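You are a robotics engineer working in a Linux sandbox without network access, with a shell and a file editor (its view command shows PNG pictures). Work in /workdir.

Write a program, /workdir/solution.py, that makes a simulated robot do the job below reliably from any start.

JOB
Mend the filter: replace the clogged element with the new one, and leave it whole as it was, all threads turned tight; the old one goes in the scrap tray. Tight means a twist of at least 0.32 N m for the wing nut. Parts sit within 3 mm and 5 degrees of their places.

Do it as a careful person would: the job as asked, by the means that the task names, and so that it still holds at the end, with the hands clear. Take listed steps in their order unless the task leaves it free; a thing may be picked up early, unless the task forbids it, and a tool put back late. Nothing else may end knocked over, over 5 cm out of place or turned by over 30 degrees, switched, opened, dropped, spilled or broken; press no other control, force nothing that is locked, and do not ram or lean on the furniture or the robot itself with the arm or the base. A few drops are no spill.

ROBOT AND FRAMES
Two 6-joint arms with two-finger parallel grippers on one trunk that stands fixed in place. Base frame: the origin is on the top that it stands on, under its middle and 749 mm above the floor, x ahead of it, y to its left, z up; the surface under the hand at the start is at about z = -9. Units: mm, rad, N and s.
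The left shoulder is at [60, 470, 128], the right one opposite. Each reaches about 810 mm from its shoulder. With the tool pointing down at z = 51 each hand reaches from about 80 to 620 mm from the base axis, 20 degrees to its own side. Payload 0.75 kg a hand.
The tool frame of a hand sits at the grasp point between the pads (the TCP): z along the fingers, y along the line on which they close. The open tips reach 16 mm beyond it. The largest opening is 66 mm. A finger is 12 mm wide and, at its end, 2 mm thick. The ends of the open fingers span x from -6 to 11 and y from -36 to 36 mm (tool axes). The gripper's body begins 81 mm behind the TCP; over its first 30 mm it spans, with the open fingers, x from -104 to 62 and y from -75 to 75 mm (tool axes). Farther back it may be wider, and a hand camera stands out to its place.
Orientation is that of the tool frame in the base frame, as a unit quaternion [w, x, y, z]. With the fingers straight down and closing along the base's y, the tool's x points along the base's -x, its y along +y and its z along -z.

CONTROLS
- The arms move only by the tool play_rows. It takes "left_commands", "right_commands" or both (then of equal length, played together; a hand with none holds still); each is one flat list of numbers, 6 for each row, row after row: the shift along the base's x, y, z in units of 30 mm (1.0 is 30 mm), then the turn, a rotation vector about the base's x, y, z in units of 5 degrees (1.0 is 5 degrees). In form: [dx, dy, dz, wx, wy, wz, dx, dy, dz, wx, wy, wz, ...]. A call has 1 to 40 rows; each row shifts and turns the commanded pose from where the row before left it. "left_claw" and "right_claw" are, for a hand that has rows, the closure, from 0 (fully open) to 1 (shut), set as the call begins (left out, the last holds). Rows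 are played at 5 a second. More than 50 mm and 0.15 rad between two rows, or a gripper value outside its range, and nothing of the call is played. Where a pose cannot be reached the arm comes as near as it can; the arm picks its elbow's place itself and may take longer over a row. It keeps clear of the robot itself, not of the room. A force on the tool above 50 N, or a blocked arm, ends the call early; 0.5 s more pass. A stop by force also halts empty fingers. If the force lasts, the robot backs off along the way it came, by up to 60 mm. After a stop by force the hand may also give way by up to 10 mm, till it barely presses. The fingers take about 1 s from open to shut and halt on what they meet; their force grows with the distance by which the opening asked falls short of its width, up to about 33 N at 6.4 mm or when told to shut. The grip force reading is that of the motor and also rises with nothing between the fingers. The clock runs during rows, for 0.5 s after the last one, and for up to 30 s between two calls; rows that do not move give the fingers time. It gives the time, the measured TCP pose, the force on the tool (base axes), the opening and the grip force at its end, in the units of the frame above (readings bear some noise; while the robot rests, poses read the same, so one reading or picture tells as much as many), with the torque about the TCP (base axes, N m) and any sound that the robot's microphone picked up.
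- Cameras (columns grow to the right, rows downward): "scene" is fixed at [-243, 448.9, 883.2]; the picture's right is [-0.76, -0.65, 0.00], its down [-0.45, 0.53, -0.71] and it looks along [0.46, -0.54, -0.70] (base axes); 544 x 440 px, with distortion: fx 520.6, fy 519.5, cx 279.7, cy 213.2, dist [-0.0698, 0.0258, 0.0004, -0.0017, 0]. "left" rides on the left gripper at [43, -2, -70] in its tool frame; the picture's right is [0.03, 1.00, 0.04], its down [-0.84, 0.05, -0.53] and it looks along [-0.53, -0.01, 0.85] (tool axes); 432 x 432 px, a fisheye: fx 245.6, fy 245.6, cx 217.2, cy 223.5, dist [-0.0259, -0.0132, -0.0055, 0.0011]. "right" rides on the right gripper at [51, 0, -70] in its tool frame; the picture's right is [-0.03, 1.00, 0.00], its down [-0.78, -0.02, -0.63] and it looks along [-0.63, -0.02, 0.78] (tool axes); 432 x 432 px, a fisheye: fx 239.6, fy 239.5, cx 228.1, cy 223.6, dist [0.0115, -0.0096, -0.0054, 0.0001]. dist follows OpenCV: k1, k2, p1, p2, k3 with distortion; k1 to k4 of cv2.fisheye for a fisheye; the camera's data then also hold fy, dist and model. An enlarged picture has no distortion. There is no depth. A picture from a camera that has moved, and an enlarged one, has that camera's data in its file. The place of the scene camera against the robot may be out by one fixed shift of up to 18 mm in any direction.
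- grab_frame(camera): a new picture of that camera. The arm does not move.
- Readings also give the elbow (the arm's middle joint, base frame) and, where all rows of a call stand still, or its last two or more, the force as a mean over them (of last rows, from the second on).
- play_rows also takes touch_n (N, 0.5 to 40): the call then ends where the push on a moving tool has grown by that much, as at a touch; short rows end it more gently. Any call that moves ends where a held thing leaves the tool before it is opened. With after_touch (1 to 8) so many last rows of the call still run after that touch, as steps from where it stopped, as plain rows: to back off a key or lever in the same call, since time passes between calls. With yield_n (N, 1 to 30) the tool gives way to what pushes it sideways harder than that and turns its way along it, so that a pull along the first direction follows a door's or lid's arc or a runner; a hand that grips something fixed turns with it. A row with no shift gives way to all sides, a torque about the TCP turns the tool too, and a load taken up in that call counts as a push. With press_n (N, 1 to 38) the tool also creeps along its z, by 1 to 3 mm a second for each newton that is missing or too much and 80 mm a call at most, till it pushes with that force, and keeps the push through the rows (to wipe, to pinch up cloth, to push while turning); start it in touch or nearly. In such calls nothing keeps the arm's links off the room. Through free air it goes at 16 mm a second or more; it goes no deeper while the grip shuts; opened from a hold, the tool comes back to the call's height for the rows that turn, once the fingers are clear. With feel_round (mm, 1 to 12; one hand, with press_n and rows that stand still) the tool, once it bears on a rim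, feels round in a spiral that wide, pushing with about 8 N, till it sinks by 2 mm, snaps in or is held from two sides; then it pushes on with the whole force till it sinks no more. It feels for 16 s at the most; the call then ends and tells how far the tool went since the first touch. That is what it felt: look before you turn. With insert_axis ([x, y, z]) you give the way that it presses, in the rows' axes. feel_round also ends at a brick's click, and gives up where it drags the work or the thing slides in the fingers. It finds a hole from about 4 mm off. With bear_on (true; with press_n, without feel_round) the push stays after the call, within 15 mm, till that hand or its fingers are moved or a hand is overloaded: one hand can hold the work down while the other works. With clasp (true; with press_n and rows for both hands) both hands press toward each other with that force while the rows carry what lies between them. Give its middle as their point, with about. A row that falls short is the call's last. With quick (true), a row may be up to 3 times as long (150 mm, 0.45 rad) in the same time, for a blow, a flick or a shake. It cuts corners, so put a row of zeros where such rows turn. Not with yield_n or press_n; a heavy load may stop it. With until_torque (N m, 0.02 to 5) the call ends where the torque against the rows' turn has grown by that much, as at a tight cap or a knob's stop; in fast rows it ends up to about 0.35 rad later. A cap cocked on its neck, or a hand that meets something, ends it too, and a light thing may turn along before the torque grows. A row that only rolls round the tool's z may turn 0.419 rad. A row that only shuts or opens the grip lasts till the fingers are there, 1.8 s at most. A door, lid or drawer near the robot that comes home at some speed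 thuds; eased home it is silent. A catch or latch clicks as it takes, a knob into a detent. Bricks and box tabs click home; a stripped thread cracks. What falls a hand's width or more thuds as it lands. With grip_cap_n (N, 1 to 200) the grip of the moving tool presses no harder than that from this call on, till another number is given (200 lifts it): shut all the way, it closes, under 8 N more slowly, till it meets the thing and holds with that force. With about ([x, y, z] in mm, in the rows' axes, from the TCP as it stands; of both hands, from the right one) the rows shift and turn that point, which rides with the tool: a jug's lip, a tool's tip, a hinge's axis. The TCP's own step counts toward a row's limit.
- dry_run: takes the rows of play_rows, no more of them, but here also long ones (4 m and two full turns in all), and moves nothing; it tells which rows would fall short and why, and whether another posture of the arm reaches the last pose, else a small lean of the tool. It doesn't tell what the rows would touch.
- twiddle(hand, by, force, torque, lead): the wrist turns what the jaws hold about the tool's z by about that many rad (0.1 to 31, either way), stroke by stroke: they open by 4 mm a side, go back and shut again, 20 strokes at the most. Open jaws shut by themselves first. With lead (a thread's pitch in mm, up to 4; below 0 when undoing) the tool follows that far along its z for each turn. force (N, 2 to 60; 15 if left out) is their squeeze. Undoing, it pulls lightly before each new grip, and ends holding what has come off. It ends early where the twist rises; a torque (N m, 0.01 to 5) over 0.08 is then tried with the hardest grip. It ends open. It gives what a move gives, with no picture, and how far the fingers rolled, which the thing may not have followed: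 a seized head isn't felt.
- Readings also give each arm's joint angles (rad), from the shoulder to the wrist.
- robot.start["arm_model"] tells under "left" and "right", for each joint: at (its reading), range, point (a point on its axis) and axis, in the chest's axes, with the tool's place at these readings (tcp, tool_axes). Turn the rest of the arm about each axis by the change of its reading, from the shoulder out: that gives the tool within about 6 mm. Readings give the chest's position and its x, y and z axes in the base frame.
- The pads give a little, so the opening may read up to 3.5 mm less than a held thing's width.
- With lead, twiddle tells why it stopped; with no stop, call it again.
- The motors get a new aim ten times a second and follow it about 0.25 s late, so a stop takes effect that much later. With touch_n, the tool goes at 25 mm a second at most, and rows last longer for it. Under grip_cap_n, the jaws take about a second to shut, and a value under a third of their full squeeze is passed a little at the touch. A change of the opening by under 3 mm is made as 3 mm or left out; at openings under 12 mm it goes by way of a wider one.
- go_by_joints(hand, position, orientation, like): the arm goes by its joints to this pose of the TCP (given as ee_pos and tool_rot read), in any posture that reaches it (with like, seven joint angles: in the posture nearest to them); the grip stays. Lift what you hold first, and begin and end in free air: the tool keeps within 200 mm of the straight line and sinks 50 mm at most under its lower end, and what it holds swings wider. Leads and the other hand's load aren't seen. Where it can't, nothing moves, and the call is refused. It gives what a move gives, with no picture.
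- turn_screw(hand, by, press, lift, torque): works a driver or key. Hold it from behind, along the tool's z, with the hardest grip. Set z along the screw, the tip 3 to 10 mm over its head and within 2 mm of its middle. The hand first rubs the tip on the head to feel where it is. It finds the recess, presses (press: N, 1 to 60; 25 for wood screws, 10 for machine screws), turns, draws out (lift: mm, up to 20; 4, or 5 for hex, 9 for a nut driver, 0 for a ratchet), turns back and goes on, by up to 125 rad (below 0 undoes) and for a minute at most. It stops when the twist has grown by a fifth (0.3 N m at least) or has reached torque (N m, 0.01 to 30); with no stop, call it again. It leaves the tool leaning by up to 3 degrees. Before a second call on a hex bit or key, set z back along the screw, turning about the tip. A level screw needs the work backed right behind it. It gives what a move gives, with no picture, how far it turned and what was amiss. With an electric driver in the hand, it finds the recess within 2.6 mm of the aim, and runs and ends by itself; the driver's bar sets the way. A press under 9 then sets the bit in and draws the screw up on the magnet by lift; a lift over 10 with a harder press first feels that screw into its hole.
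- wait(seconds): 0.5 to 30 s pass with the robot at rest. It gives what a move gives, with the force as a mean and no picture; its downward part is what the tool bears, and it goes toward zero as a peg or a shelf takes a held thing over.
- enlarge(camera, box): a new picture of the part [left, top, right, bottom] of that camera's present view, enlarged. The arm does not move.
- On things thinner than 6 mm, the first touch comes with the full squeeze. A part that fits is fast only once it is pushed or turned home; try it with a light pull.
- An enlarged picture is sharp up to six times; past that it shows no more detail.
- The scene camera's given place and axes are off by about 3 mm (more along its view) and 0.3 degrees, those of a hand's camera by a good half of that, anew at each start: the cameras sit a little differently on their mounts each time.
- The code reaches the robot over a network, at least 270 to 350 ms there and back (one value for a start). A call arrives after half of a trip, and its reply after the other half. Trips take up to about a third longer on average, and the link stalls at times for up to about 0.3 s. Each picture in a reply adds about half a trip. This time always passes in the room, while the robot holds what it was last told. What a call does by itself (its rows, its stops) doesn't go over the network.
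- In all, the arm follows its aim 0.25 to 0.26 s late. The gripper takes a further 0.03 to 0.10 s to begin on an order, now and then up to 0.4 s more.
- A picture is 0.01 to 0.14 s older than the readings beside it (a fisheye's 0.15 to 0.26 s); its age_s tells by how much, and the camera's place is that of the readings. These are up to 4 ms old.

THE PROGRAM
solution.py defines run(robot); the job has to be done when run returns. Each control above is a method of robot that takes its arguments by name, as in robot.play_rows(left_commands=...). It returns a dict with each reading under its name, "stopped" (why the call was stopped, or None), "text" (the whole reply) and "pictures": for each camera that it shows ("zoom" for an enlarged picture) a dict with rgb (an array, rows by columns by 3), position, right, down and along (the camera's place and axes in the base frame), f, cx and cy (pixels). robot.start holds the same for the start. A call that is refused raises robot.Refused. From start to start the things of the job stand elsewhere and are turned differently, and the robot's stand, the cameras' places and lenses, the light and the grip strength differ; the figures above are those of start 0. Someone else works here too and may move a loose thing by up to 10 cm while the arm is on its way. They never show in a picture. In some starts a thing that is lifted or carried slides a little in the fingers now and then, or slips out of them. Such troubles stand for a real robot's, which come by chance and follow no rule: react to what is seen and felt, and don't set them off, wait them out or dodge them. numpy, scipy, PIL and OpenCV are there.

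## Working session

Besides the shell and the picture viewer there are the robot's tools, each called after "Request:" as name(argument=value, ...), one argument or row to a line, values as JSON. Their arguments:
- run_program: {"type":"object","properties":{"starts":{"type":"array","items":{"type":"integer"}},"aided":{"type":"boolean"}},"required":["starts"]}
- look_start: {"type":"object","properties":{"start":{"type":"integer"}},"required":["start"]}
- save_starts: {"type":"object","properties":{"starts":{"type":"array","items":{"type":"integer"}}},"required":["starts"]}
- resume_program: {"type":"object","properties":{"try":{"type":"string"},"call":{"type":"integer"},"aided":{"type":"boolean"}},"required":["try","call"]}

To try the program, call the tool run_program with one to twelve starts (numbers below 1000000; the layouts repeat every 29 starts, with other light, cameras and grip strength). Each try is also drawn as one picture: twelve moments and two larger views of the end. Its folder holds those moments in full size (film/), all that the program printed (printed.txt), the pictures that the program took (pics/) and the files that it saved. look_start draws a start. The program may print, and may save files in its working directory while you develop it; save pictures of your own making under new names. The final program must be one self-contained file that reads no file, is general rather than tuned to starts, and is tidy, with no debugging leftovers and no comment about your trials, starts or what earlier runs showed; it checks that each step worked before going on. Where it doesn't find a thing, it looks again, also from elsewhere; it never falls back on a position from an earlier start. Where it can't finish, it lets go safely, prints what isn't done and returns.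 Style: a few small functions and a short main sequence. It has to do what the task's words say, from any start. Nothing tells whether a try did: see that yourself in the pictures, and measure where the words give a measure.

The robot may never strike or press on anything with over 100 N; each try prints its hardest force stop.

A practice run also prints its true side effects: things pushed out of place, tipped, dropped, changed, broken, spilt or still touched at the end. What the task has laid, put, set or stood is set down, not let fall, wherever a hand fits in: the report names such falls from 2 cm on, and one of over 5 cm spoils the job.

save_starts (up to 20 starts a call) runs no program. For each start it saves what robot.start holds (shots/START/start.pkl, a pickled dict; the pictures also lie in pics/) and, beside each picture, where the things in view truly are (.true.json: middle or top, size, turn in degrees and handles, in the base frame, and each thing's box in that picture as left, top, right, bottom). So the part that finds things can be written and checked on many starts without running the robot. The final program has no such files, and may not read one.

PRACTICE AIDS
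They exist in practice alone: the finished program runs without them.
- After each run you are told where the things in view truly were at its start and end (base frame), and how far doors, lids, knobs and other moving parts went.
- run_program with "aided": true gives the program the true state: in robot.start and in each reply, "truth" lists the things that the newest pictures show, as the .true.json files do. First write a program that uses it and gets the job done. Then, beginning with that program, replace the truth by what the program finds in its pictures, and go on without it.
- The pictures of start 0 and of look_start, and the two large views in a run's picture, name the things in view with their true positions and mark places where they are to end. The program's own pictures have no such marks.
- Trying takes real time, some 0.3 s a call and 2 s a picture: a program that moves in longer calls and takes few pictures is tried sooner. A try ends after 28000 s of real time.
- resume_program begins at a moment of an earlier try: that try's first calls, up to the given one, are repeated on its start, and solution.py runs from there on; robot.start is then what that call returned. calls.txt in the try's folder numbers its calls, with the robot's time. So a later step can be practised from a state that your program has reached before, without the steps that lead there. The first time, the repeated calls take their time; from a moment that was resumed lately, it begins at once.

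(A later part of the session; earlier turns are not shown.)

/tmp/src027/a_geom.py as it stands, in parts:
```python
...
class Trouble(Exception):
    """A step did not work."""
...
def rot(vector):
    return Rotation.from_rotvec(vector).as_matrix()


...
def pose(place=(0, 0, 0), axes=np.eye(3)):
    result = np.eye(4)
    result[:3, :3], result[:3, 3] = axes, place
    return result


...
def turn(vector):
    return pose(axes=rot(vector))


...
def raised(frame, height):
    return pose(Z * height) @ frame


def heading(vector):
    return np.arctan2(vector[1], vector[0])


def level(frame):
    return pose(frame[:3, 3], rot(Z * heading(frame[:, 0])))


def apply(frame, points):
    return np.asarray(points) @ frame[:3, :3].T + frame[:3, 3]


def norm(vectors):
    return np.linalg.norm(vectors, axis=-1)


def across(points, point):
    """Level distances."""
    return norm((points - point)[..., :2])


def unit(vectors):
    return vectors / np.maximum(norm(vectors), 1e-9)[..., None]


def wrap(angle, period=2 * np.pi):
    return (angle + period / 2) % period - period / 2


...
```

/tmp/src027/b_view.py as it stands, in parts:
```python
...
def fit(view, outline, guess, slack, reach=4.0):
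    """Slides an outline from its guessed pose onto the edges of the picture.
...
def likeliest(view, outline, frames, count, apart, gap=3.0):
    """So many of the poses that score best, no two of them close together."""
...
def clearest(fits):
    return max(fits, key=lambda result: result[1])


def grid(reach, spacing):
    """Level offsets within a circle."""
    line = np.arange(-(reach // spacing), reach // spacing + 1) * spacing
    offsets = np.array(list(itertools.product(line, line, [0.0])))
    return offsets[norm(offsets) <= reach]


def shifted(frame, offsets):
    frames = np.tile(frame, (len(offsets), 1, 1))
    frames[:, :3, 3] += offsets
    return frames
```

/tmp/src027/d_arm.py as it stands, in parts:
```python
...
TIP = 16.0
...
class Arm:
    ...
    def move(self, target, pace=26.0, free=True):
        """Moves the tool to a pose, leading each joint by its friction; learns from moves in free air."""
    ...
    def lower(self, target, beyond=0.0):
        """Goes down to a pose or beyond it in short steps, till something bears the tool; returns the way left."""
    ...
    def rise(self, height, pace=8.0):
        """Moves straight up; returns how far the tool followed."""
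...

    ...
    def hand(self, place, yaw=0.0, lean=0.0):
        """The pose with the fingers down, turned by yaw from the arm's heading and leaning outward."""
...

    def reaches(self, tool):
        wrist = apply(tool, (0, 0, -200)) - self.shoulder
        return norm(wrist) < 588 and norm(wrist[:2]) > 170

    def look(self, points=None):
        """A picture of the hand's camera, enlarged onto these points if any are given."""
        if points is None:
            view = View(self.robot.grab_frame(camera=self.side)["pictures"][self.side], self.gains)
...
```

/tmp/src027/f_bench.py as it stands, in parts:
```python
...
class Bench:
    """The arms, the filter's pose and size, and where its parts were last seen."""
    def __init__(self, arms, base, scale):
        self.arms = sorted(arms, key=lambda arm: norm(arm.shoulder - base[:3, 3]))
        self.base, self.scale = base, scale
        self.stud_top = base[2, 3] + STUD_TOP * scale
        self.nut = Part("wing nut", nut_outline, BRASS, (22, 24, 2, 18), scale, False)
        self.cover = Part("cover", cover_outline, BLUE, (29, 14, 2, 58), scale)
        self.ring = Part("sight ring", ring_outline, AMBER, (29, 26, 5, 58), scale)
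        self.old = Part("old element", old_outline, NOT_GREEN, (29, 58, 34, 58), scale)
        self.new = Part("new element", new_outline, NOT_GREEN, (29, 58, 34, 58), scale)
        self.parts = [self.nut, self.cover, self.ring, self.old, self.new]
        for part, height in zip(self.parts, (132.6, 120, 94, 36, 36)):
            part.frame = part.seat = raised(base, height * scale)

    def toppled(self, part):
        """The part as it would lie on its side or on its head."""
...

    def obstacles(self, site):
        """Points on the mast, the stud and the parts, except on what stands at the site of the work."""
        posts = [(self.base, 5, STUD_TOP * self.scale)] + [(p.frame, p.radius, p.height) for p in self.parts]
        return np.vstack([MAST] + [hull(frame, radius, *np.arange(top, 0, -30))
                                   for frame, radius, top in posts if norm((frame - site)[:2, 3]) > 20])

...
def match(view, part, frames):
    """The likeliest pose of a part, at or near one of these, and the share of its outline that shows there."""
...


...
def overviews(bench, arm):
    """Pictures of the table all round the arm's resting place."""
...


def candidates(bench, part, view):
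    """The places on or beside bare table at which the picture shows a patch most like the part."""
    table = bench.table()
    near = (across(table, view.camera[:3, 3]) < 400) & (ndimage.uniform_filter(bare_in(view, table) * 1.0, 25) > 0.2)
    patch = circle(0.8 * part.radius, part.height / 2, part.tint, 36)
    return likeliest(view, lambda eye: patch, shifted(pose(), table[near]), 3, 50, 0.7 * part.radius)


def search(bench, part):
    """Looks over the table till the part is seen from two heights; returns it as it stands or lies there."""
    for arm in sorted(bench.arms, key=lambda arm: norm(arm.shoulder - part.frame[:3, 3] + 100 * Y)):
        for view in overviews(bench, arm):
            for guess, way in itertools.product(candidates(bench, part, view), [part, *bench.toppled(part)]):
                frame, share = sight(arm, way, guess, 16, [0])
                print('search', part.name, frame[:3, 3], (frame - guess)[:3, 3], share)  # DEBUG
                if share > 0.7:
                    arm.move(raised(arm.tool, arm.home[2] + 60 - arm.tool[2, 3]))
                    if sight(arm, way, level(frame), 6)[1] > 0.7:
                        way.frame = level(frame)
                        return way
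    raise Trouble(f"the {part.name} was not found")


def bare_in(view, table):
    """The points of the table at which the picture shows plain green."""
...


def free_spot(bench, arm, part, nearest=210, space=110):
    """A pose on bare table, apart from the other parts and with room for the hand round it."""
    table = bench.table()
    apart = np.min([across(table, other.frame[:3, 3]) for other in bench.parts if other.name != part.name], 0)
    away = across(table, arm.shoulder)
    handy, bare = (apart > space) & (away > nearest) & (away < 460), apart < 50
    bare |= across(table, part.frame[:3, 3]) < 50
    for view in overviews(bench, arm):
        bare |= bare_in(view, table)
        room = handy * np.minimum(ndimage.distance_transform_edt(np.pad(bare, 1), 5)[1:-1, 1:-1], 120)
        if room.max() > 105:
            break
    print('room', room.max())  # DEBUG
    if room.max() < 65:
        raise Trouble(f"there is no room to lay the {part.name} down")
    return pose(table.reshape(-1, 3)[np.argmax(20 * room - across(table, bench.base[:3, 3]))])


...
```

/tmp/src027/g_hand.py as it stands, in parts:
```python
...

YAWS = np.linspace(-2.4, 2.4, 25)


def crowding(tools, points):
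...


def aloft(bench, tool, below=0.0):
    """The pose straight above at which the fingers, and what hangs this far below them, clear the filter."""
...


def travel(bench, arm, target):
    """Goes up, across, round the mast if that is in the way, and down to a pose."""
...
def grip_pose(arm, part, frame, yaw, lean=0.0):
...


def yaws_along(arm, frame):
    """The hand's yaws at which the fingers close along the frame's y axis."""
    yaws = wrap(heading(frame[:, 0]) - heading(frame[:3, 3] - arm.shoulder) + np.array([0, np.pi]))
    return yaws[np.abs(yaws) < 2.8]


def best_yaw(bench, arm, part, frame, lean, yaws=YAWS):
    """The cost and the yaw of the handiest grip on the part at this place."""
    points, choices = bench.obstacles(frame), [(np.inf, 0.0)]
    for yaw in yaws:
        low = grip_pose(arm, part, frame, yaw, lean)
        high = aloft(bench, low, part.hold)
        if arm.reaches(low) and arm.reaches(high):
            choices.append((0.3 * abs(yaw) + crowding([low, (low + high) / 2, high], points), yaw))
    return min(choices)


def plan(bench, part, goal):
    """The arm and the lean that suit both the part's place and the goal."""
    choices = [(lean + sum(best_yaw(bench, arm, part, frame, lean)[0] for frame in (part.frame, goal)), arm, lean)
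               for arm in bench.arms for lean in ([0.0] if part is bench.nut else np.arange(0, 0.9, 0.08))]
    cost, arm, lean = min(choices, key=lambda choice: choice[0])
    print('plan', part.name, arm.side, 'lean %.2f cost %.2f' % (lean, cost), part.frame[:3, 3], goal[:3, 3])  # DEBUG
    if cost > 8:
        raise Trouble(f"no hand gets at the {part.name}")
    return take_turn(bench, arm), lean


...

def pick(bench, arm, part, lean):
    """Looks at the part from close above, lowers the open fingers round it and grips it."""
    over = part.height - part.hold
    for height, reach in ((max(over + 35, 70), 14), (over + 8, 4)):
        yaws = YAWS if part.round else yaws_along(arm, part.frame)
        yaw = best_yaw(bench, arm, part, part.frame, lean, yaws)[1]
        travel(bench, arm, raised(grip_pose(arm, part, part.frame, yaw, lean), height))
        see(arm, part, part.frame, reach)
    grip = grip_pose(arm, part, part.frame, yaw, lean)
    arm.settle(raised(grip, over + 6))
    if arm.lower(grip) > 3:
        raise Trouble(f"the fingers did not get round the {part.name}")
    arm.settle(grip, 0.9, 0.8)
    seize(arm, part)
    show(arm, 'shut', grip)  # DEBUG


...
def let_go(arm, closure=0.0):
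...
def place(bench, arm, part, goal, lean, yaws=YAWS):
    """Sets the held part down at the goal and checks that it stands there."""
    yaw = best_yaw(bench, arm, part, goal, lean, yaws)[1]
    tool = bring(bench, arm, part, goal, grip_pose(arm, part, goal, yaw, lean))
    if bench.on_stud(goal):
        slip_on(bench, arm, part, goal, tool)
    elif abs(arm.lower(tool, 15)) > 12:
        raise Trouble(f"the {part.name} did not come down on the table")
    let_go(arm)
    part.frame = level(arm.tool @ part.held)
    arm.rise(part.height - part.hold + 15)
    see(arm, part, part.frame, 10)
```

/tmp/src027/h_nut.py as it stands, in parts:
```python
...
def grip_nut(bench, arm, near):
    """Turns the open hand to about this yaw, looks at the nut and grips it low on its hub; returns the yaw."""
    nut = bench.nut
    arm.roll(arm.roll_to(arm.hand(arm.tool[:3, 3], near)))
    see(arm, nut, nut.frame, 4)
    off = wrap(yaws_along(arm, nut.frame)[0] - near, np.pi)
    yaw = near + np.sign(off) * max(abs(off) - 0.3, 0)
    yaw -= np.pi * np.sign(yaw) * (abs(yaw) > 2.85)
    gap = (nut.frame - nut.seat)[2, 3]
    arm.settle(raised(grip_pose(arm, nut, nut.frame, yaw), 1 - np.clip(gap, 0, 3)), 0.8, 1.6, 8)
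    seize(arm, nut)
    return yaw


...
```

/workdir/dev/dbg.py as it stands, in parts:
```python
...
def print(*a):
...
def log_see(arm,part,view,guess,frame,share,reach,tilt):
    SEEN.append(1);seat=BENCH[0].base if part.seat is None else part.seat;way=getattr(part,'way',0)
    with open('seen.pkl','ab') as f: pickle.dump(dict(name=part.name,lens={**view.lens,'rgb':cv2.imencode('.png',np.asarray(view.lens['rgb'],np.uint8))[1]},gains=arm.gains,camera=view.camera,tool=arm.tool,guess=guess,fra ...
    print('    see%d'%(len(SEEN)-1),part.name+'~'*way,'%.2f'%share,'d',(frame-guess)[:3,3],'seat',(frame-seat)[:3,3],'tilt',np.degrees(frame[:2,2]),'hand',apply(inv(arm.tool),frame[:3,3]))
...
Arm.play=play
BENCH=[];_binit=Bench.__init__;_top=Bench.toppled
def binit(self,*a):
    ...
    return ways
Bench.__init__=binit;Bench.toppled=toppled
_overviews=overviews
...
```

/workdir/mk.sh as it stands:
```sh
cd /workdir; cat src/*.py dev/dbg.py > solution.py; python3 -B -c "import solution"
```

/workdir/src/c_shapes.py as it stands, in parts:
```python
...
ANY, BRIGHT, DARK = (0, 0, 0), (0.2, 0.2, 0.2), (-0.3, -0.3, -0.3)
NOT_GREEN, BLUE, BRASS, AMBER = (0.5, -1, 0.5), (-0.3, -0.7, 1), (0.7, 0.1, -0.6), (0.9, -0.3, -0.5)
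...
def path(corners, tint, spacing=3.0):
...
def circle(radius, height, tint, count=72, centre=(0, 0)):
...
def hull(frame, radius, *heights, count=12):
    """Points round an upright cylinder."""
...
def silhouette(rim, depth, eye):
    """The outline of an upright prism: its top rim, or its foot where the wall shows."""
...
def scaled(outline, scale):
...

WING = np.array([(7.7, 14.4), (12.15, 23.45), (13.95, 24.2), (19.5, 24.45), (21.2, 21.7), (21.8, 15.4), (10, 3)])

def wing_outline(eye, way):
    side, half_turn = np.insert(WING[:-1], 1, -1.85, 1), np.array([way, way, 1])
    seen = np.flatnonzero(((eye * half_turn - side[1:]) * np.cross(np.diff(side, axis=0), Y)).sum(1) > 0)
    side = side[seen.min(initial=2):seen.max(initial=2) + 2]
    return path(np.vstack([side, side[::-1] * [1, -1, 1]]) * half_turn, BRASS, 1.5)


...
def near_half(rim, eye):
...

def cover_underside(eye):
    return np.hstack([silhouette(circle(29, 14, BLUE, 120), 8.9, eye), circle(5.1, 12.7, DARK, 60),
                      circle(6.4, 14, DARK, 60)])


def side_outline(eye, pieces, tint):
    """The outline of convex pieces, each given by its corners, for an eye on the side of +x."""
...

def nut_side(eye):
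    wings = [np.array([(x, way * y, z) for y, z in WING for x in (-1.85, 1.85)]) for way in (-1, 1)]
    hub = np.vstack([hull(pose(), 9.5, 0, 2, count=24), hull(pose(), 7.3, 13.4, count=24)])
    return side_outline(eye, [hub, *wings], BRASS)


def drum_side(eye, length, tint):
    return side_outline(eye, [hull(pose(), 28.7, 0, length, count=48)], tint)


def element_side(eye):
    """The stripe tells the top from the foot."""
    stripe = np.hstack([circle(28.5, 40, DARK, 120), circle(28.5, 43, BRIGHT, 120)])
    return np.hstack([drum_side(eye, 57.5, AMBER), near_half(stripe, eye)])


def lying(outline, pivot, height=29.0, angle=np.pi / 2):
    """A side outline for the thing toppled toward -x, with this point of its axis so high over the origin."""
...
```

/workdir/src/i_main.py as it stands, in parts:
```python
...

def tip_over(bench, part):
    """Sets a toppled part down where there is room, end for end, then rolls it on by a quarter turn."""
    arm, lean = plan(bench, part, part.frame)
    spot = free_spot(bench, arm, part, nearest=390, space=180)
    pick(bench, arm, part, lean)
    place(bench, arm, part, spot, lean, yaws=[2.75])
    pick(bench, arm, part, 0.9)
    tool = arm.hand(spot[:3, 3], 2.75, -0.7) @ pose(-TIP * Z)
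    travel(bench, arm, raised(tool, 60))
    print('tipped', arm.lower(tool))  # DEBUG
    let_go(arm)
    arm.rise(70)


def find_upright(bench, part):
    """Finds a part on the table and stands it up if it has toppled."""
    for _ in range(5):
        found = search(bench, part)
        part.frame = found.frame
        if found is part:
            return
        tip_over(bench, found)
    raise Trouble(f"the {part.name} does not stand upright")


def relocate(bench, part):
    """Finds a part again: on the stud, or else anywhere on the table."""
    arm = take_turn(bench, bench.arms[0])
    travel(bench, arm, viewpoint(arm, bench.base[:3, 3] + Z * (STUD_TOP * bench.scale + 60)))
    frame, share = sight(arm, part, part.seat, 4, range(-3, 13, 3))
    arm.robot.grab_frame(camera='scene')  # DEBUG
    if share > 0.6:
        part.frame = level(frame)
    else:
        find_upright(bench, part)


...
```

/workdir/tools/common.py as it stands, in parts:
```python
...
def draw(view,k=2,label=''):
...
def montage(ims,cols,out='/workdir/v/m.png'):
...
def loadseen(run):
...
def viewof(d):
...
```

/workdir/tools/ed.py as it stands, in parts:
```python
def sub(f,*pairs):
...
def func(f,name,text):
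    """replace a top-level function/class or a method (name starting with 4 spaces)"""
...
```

View /workdir/v/m.png

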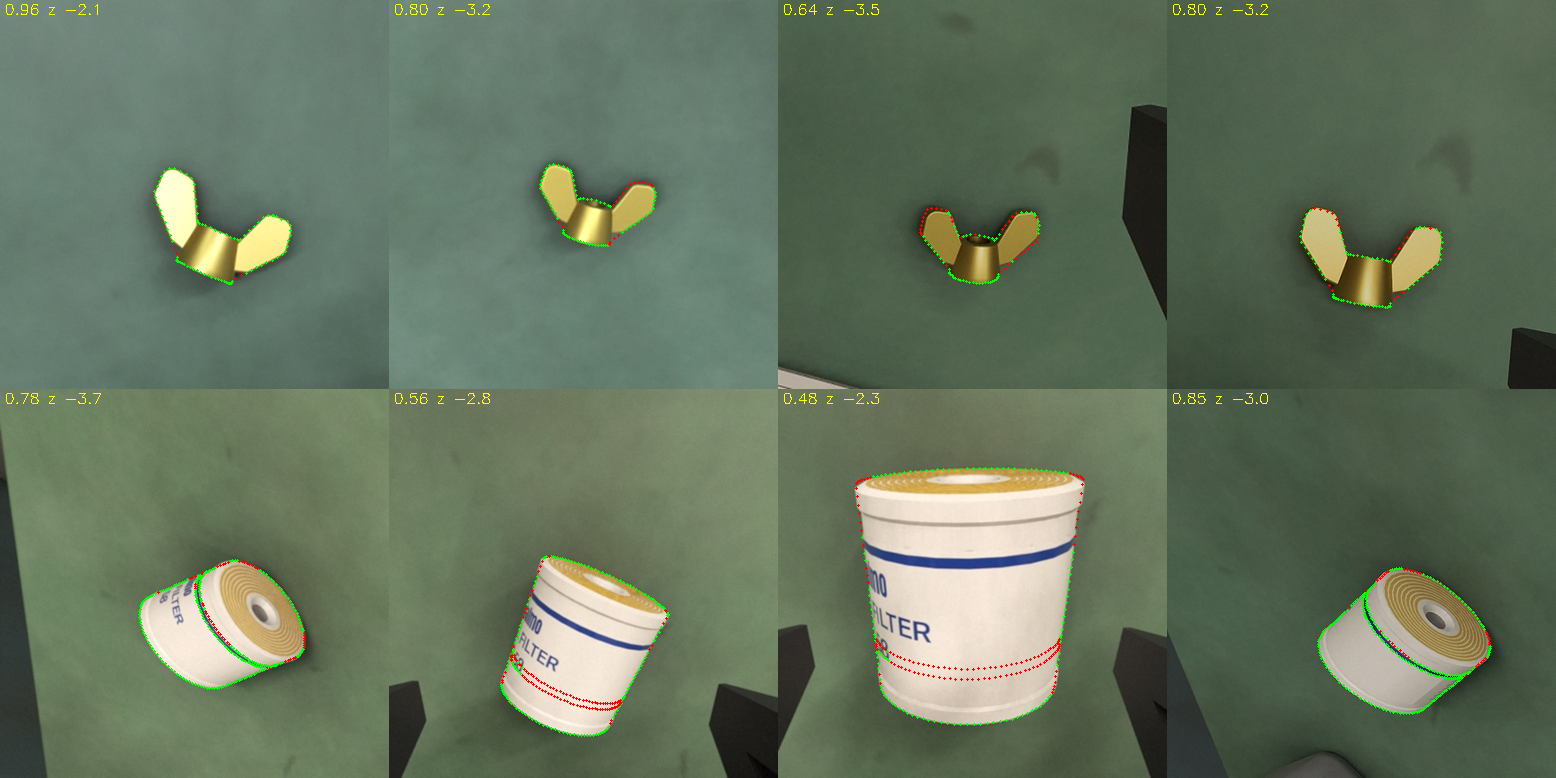

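```bash
cd /workdir/tools; cat > side2.py <<'E'
from common import *
def load(L):
    D=[]
    for run,idx in L:
        S=loadseen(run);D+=[S[i] for i in idx]
    return D
def tune(D,F,o,G,keys):
    V=[viewof(d) for d in D]
    def score(g,pr=0):
        s=0
        for d,v,f in zip(D,V,F):
            fr,sh=fit(v,scaled(o(g),d['scale']),f,[2,2,2,.01,.01,.2],1.0);px,n,of,c,st=v.dbg;s+=np.mean(c*np.exp(-(of-st)**2/1.5))
            if pr: print('%.2f z %.1f'%(sh,(fr-d['base'])[2,3]),end=' | ')
        return s/len(D)
    b=score(G)
    for step in(.8,.4,.2,.1):
        for k in keys.split():
            for sg in(1,-1):
                while (s:=score({**G,k:G[k]+sg*step}))>b+.001: b=s;G[k]+=sg*step
    score(G,1);print(b,{k:round(v,2) for k,v in G.items()});return [draw(v,.7) for v in V]
D=load((('027_start18',(30,33,36)),('027_start9',(27,))))
def o(g):
    def e(eye):
        st=np.hstack([circle(28.3,g['a'],DARK,120),circle(28.3,g['b'],BRIGHT,120)])
        return np.hstack([side_outline(eye,[hull(pose(),g['r'],g['z0'],g['z1'],count=48)],AMBER),near_half(st,eye)])
    return lying(e,29)
G=dict(r=28.5,z0=.5,z1=57.2,a=40,b=42.)
F=[max((d['frame']@turn(Z*a) for a in(0,np.pi)),key=lambda f:fit(viewof(d),scaled(o(G),d['scale']),f,[2,2,2,.01,.01,.2],1.5)[1]) for d in D]
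ims=tune(D,F,o,G,'a b z0 z1 r')
D=load((('027_start5',(92,95,96,101)),))
o=lambda g:lambda eye:np.hstack([silhouette(circle(29,14,BLUE,120),8.9,eye),circle(g['r'],g['z'],DARK,60),circle(g['r2'],g['z2'],DARK,60)])
ims+=tune(D,[d['frame'] for d in D],o,dict(r=5.1,z=12.7,r2=6.4,z2=14.),'r z r2 z2')
D=load((('027_start5',(135,132)),('027_start9',(48,51))))
def o(g):
    W=np.vstack([(6,11),WING[1:-1],(9,g['z6'])]);wings=[np.array([(x,w*y,z) for y,z in W for x in(-g['t'],g['t'])]) for w in(-1,1)]
    hub=np.vstack([hull(pose(),g['r0'],0,g['z1'],count=24),hull(pose(),g['r2'],g['z2'],count=24)])
    return lying(lambda e:side_outline(e,[hub,*wings],BRASS),17.5,5.3,g['a']/20)
G=dict(z6=1.5,t=1.5,r0=9.4,z1=.8,r2=7.,z2=13.2,a=36)
F=[max((d['frame']@turn(Z*a)@pose(-5.5*X) for a in(0,np.pi)),key=lambda f:fit(viewof(d),scaled(o(G),d['scale']),f,[2,2,2,.01,.01,.2],1.5)[1]) for d in D]
ims+=tune(D,F,o,G,'t a z6 r0 r2 z2 z1')
montage(ims,4)
E
python3 -B side2.py
```

```text
0.88 z -4.1 | 0.57 z -2.4 | 0.46 z -2.3 | 0.89 z -3.0 | 0.6450362457803966 {'r': 28.9, 'z0': 0.2, 'z1': 57.2, 'a': 40.8, 'b': 43.0}
0.88 z -3.1 | 0.91 z -6.7 | 0.91 z -6.2 | 0.72 z -5.1 | 0.8046220385550418 {'r': 5.1, 'z': 12.5, 'r2': 7.1, 'z2': 14.7}
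0.94 z -1.2 | 0.89 z -0.4 | 0.70 z -2.6 | 0.83 z -2.4 | 0.7571070582708068 {'z6': 1.1, 't': 0.8, 'r0': 9.1, 'z1': 1.2, 'r2': 7.9, 'z2': 13.2, 'a': 36}
```

View /workdir/v/m.png

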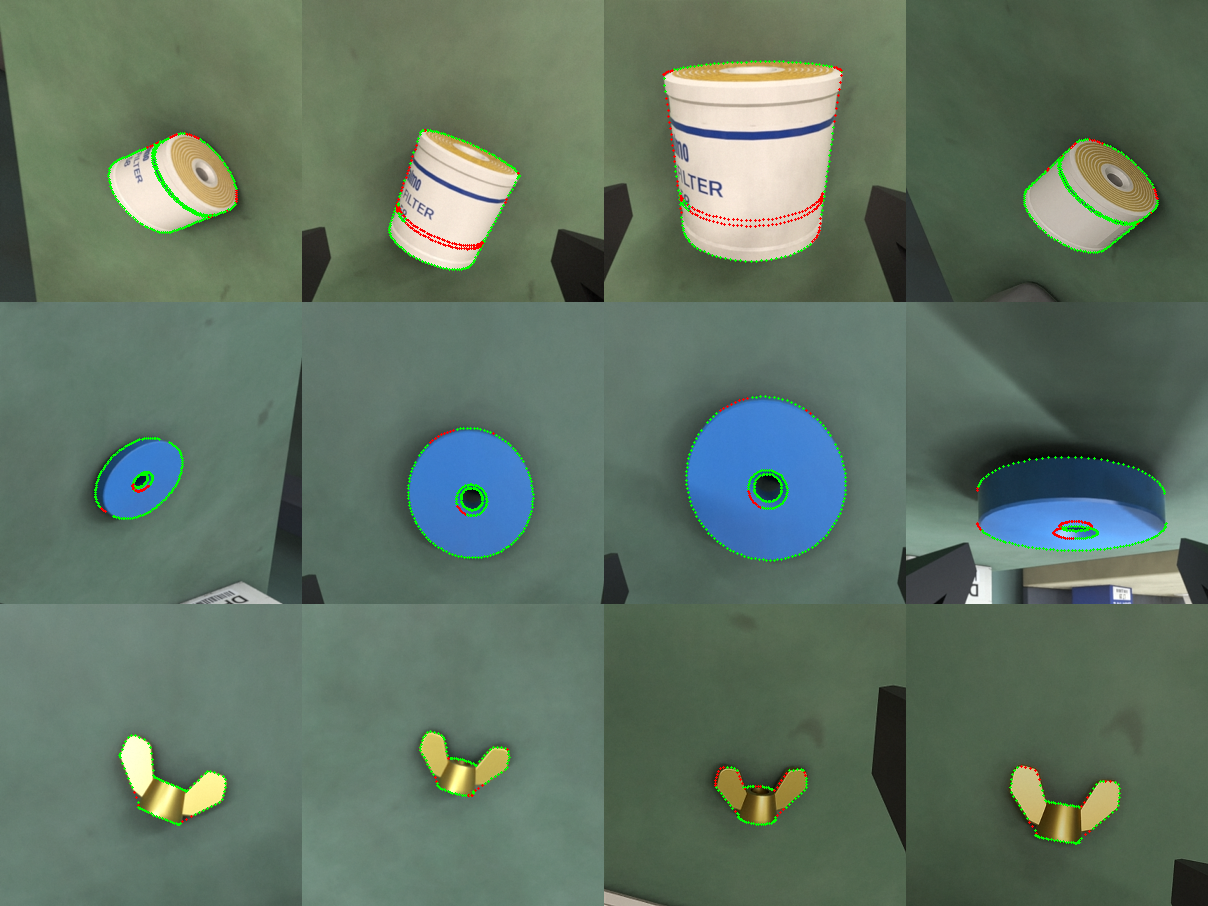

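```bash
cd /workdir/tools; python3 -B - <<'E'
src=open('side2.py').read()
exec(src[:src.index('F=[max')])
out=o(G)
for a in (0,np.pi):
  for z in (38,39,40,41,42,43):
    G.update(a=z,b=z+2.2);print(a,z,[round(float(fit(viewof(d),scaled(o(G),d['scale']),d['frame']@turn(Z*a),[2,2,2,.01,.01,.2],1.5)[1]),2) for d in D])
E
```

```text
0 38 [0.51, 0.58, 0.33, 0.47]
0 39 [0.49, 0.53, 0.34, 0.48]
0 40 [0.83, 0.53, 0.53, 0.86]
0 41 [0.86, 0.69, 0.65, 0.86]
0 42 [0.86, 0.8, 0.74, 0.87]
0 43 [0.86, 0.92, 0.75, 0.86]
3.141592653589793 38 [0.51, 0.58, 0.48, 0.48]
3.141592653589793 39 [0.5, 0.55, 0.48, 0.49]
3.141592653589793 40 [0.52, 0.57, 0.49, 0.49]
3.141592653589793 41 [0.52, 0.58, 0.48, 0.47]
3.141592653589793 42 [0.49, 0.55, 0.47, 0.47]
3.141592653589793 43 [0.49, 0.54, 0.47, 0.47]
```

```bash
cd /workdir/tools; python3 -B - <<'E'
src=open('side2.py').read()
exec(src[:src.index('F=[max')])
G.update(a=43,b=45.2)
tune(D,[d['frame'] for d in D],o,G,'a b z0 z1 r')
D=load((('027_start5',(27,30,32,33,37,51,57)),('027_start18',(47,50))))
tune(D,[d['frame'] for d in D],lambda g:lying(lambda e:side_outline(e,[hull(pose(),g['r'],0,g['l'],count=48)],AMBER),13),dict(r=28.9,l=25.8),'l r')
D=load((('027_start5',(79,82,84,85,103,106,109)),))
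tune(D,[d['frame']@turn(Z*np.pi)@pose(2.5*X) for d in D],lambda g:lying(lambda e:side_outline(e,[hull(pose(),g['r'],0,g['l'],count=48)],BLUE),4.5),dict(r=28.9,l=9),'l r')
E
cat ed.py; cat room.py | head -20
```

```text
0.89 z -3.7 | 0.92 z -2.3 | 0.84 z -2.3 | 0.90 z -2.4 | 0.8179343767679332 {'r': 28.8, 'z0': 0.3, 'z1': 57.5, 'a': 43, 'b': 45.3}
1.00 z -5.0 | 1.00 z -4.5 | 1.00 z -4.2 | 1.00 z -3.7 | 0.98 z -3.7 | 1.00 z -5.1 | 1.00 z -3.3 | 1.00 z -3.4 | 1.00 z -2.4 | 0.9614383525950969 {'r': 28.9, 'l': 25.4}
0.98 z -1.3 | 1.00 z -5.7 | 0.94 z -5.2 | 1.00 z -5.0 | 0.99 z -1.6 | 1.00 z -4.7 | 1.00 z -4.5 | 0.96272755384188 {'r': 28.9, 'l': 9.4}
def sub(f,*pairs):
    f='/workdir/'+f;s=open(f).read()
    for a,b in zip(pairs[::2],pairs[1::2]):
        assert s.count(a)==1,(s.count(a),a);s=s.replace(a,b)
    open(f,'w').write(s)
def func(f,name,text):
    """replace a top-level function/class or a method (name starting with 4 spaces)"""
    import re
    f='/workdir/'+f;s=open(f).read();ind=name[:len(name)-len(name.lstrip())]
    m=re.search(r'^%s(def|class) %s\b.*?(?=\n+^ {0,%d}\S|\Z)'%(ind,name.strip(),len(ind)),s,re.S|re.M);assert m,name
    s=s[:m.start()]+text.strip('\n')+s[m.end():]
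    open(f,'w').write(re.sub(r'\n{4,}','\n\n\n',s).rstrip('\n')+'\n')
from common import *
import common
class R: pass
Arm.hold_still=lambda s:None
def truth(s):
    th={}
    for c in ['scene','right','left']:
        for t in json.load(open(f'/workdir/shots/{s}/pics/000_{c}.true.json'))['things']: th[t['name']]=t
    return th
if __name__=='__main__':
  ims=[]
  for run in sorted(glob.glob('/workdir/runs/019*')):
    s=int(run.split('start')[-1]);rb=R();rb.start=pickle.load(open(f'/workdir/shots/{s}/start.pkl','rb'))
    arms=[Arm(rb,c) for c in('left','right')];d=loadseen(run.split('/')[-1])[0]
    b=Bench(arms,raised(d['seat'],-36*d['scale']),d['scale']);b.new.frame=level(d['frame']);a=b.arms[0]
    f=sorted(glob.glob(run+'/pics/*_right.png'))[1];v=View(loadpic(f),a.gains);v.camera=d['camera']
    common.overviews=lambda *x:[v]
    t=b.table();im=np.nan_to_num(v.sample(v.project(t)));im[~bare_in(v,t)]*=[1,.4,.4];im=np.clip(im,0,255).astype(np.uint8).copy()
    im=cv2.resize(im,None,fx=2,fy=2)
    for p in(b.nut,b.cover,b.ring):
```

```bash
cd /workdir && python3 -B - <<'E'
import sys
sys.path.insert(0,'/workdir/tools')
from ed import *
f='src/c_shapes.py'
func(f,'cover_underside','''
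def cover_underside(eye):
    return np.hstack([silhouette(circle(29, 14, BLUE, 120), 8.9, eye), circle(5.1, 12.5, DARK, 60),
                      circle(7.1, 14.5, DARK, 60)])
''')
sub(f,'(21.8, 15.4), (10, 3)])','(21.8, 15.4)])','np.insert(WING[:-1], 1','np.insert(WING, 1')
func(f,'nut_side','''
def nut_side(eye):
    wing = np.array([(x, y, z) for y, z in [(6, 11), *WING, (9, 1.2)] for x in (-1.1, 1.1)])
    hub = np.vstack([hull(pose(), 9.2, 0, 1.2, count=24), hull(pose(), 7.2, 13.2, count=24)])
    return side_outline(eye, [hub, wing, wing * [1, -1, 1]], BRASS)
''')
func(f,'drum_side','''
def cover_side(eye):
    return side_outline(eye, [hull(pose(), 28.9, 0, 9.4, count=48)], BLUE)


def ring_side(eye):
    return side_outline(eye, [hull(pose(), 28.9, 0, 25.4, count=48)], AMBER)
''')
func(f,'element_side','''
def element_side(eye):
    """The stripe tells the top from the foot."""
    stripe = np.hstack([circle(28.3, 43, DARK, 120), circle(28.3, 45.3, BRIGHT, 120)])
    return np.hstack([side_outline(eye, [hull(pose(), 28.8, 0.3, 57.5, count=48)], AMBER), near_half(stripe, eye)])
''')
f='src/d_arm.py'
func(f,'    reaches','''
    def reaches(self, tool):
        """Whether the arm takes this pose with both its elbow and its wrist still bent."""
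        wrist = apply(tool, (0, 0, -200)) - self.shoulder
        forearm = rot(unit(np.cross(Z, wrist)) * np.arccos(min(norm(wrist) / 606, 1))) @ unit(wrist)
        return norm(wrist) < 588 and norm(wrist[:2]) > 170 and forearm @ tool[:3, 2] < np.cos(0.33)
''')
f='src/f_bench.py'
func(f,'Part','''
# The ways in which each part can rest, from upright on by quarter turns: its outline, radius and height,
# the height at which the fingertips hold it, its width between them, and whether it is round from above.
WAYS = {
    "wing nut": [(nut_outline, 22, 24, 2, 18, False), (lying(nut_side, 17.5, 5.3, 1.8), 24, 19, 2.5, 43, False)],
    "cover": [(cover_outline, 29, 14, 2, 58, True), (lying(cover_side, 4.7), 29, 58, 25, 58, False),
              (cover_underside, 29, 14, 5, 58, True)],
    "sight ring": [(ring_outline, 29, 26, 5, 58, True), (lying(ring_side, 13), 32, 58, 25, 58, False)],
    "old element": [(old_outline, 29, 58, 34, 58, True), (lying(element_side, 29), 41, 58, 25, 58, False)],
    "new element": [(new_outline, 29, 58, 34, 58, True), (lying(element_side, 29), 41, 58, 25, 58, False)],
}


class Part:
    """A loose part. Its frame is level and lies under its middle."""

    def __init__(self, name, tint, seat, scale):
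        self.name, self.tint, self.scale = name, tint, scale
        self.frame, self.seat, self.held = seat, seat, None
        self.lies(0)

    def lies(self, turns):
        """Takes the part to lie so many quarter turns off upright."""
        outline, *sizes, self.round = WAYS[self.name][turns]
        self.turns, self.outline = turns, scaled(outline, self.scale)
        self.radius, self.height, self.hold, self.span = np.multiply(sizes, self.scale)
''')
s=open(f).read()
a=s.index('        self.nut = Part(');b=s.index('    def obstacles')
s=s[:a]+'''        self.parts = [Part(name, tint, raised(base, height * scale), scale) for name, tint, height
                      in zip(WAYS, (BRASS, BLUE, AMBER, DARK, AMBER), (132.6, 120, 94, 36, 36))]
        self.nut, self.cover, self.ring, self.old, self.new = self.parts

'''+s[b:]
open(f,'w').write(s)
func(f,'sight','''
def poses_near(part, guess, reach, heights, swing):
    frames = shifted(guess, np.vstack([grid(reach, max(reach / 8, 1)) + Z * z for z in heights]))
    return frames if part.round else np.vstack([frames @ turn(Z * yaw) for yaw in np.arange(-swing, swing, 0.13)])


def sight(arm, part, guess, reach, heights=(-3, 0, 3)):
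    """Looks for a part close to a guess, as match."""
    view = arm.look(hull(guess, part.radius + reach + 5, min(heights), max(heights) + part.height))
    log_see(arm, part, view, guess, *match(view, part, poses_near(part, guess, reach, heights, 1.6)), reach, 0)  # DEBUG
    return match(view, part, poses_near(part, guess, reach, heights, 1.6))
''')
func(f,'see','''
def see(arm, part, reach):
    """Measures anew where a part is."""
    frame, share = sight(arm, part, part.frame, reach)
    if share < 0.5:
        raise Trouble(f"the {part.name} is not where it was expected")
    part.frame = level(frame)
''')
func(f,'candidates','''
def candidates(bench, part, view):
    """The places on or beside bare table at which the picture shows a patch most like the part."""
    table = bench.table()
    near = (across(table, view.camera[:3, 3]) < 400) & (ndimage.uniform_filter(bare_in(view, table) * 1.0, 45) > 0.2)
    patch = circle(0.9 * part.radius, part.height / 2, part.tint, 36)
    return list(likeliest(view, lambda eye: patch, shifted(pose(), table[near]), 4, 50, 0.65 * part.radius))


def recognise(arm, part, guess, reach):
    """Looks for a part near a guess, however it may lie; returns as match, and its quarter turns off upright."""
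    view, fits = arm.look(hull(guess, 45 + reach, 0, 50)), []
    for turns in reversed(range(len(WAYS[part.name]))):
        part.lies(turns)
        for yaw in np.arange(1 if part.round else 6) * np.pi / 3:
            fits.append((*match(view, part, poses_near(part, guess @ turn(Z * yaw), reach, [0], 0.53)), turns))
    log_way(arm, part, view, guess, fits)  # DEBUG
    return clearest(fits)
''')
func(f,'search','''
def search(bench, part):
    """Looks over the table till the part is seen alike from two places."""
    part.lies(0)
    for arm in sorted(bench.arms, key=lambda arm: norm(arm.shoulder - part.frame[:3, 3] + 100 * Y)):
        for view in overviews(bench, arm):
            for guess in candidates(bench, part, view):
                frame, share, turns = recognise(arm, part, guess, 18)
                if share > 0.62:
                    arm.move(pose(arm.home + 80 * unit((view.camera - frame)[:3, 3] * [1, 1, 0]), arm.tool[:3, :3]))
                    _, again, turns_again = recognise(arm, part, level(frame), 6)
                    if share + again > 1.35 and turns_again == turns:
                        part.frame = level(frame)
                        return part.lies(turns)
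    raise Trouble(f"the {part.name} was not found")
''')
sub(f,'if other.name != part.name]','if other is not part]')
f='src/g_hand.py'
func(f,'yaws_along','''
def yaws_along(arm, frame):
    """The hand's yaws at which the fingers close along the frame's y axis."""
    yaws = wrap(heading(frame[:, 0]) - heading(frame[:3, 3] - arm.shoulder) + np.array([0, np.pi]))
    return yaws[np.abs(yaws) < 2.8]
''')
sub(f,'def pick(bench, arm, part, lean):','def pick(bench, arm, part, lean, yaws=YAWS):',
'''        yaws = YAWS if part.round else yaws_along(arm, part.frame)
        yaw = best_yaw(bench, arm, part, part.frame, lean, yaws)[1]
''','''        yaw = best_yaw(bench, arm, part, part.frame, lean, yaws if part.round else yaws_along(arm, part.frame))
''','see(arm, part, part.frame, reach)','see(arm, part, reach)','see(arm, part, part.frame, 10)','see(arm, part, 10)',
'goal, lean, yaws)[1]','goal, lean, yaws)','sum(best_yaw(bench','sum(handiest(bench')
func(f,'best_yaw','''
def handiest(bench, arm, part, frame, lean, yaws=YAWS):
    """The cost and the yaw of the handiest grip on the part at this place."""
    points, choices = bench.obstacles(frame), [(np.inf, 0.0)]
    for yaw in yaws:
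        low = grip_pose(arm, part, frame, yaw, lean)
        high = aloft(bench, low, part.hold)
        if arm.reaches(low) and arm.reaches(high):
            choices.append((0.3 * abs(yaw) + crowding([low, (low + high) / 2, high], points), yaw))
    return min(choices)


def best_yaw(bench, arm, part, frame, lean, yaws):
    cost, yaw = handiest(bench, arm, part, frame, lean, yaws)
    if cost > 8:
        raise Trouble(f"the {arm.side} hand does not get at the {part.name}")
    return yaw
''')
s=open('src/h_nut.py').read().replace('see(arm, nut, nut.frame, 4)','see(arm, nut, 4)');open('src/h_nut.py','w').write(s)
f='src/i_main.py'
func(f,'tip_over','''
def tip_up(bench, part):
    """Lays a toppled part where there is room, its top away from the arm, and raises that by a quarter turn."""
    arm, lean = plan(bench, part, part.frame)
    room = free_spot(bench, arm, part, nearest=310, space=160)
    spot = apply(arm.hand(room[:3, 3], BEARING), 70 * X)
    pick(bench, arm, part, lean)
    place(bench, arm, part, pose(spot), lean, [BEARING - np.pi * (part.held[0, 0] < 0)])
    pick(bench, arm, part, -0.68, [BEARING])
    tool = arm.hand(spot, BEARING - np.pi, 0.9) @ pose(-TIP * Z)
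    travel(bench, arm, raised(tool, 50))
    arm.lower(tool)
    arm.robot.grab_frame(camera='scene')  # DEBUG
    let_go(arm)
    arm.rise(60)
    part.lies(part.turns - 1)
    part.frame = level(pose(spot, tool[:3, :3]))
''')
func(f,'find_upright','''
def find_upright(bench, part):
    """Finds a part on the table and stands it up if it has toppled."""
    for _ in range(3):
        search(bench, part)
        if not part.turns:
            return
        while part.turns:
            tip_up(bench, part)
    raise Trouble(f"the {part.name} does not stand upright")
''')
sub(f,'''    frame, share = sight(arm, part, part.seat, 4''','''    part.lies(0)
    frame, share = sight(arm, part, part.seat, 4''')
sub('src/g_hand.py','YAWS = np.linspace(-2.4, 2.4, 25)','YAWS = np.linspace(-2.4, 2.4, 25)\nBEARING = 0.8')
f='dev/dbg.py'
sub(f,"seat=BENCH[0].base if part.seat is None else part.seat;way=getattr(part,'way',0)","seat=part.seat;way=part.turns",
";_top=Bench.toppled","",";Bench.toppled=toppled","")
func(f,'toppled','''
def log_way(arm,part,view,guess,fits):
    fr,sh,k=clearest(fits);part.lies(k);log_see(arm,part,view,guess,fr,sh,18,0);part.lies(0)
    print('    ways',['%.2f'%max(f[1] for f in fits if f[2]==j) for j in range(len(WAYS[part.name]))])
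''')
E
sh mk.sh; tail -22 dev/dbg.py | cut -c1-150; ls runs/*/views.pkl
```

```text
def play(self,aims,**o):
    q0=self.joints;a0=self.aim
    try: _play(self,aims,**o)
    finally:
        import sys
        names=[];fr=sys._getframe(1)
        while fr and len(names)<4: names.append(fr.f_code.co_name);fr=fr.f_back
        L=sys._getframe(1).f_locals
        with open('moves.pkl','ab') as f: pickle.dump(dict(side=self.side,t=self.reply['time'],q0=q0,a0=a0,q=self.joints,aim=self.aim,bias=self.bias,l
Arm.play=play
BENCH=[];_binit=Bench.__init__
def binit(self,*a):
    _binit(self,*a);BENCH.append(self)
def log_way(arm,part,view,guess,fits):
    fr,sh,k=clearest(fits);part.lies(k);log_see(arm,part,view,guess,fr,sh,18,0);part.lies(0)
    print('    ways',['%.2f'%max(f[1] for f in fits if f[2]==j) for j in range(len(WAYS[part.name]))])
Bench.__init__=binit
_overviews=overviews
def overviews(bench,arm):
    for view in _overviews(bench,arm):
        with open('views.pkl','ab') as f: pickle.dump(dict(lens={**view.lens,'rgb':cv2.imencode('.png',np.asarray(view.lens['rgb'],np.uint8))[1]},gain
        yield view
runs/027_start18/views.pkl
runs/027_start5/views.pkl
runs/027_start9/views.pkl
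```

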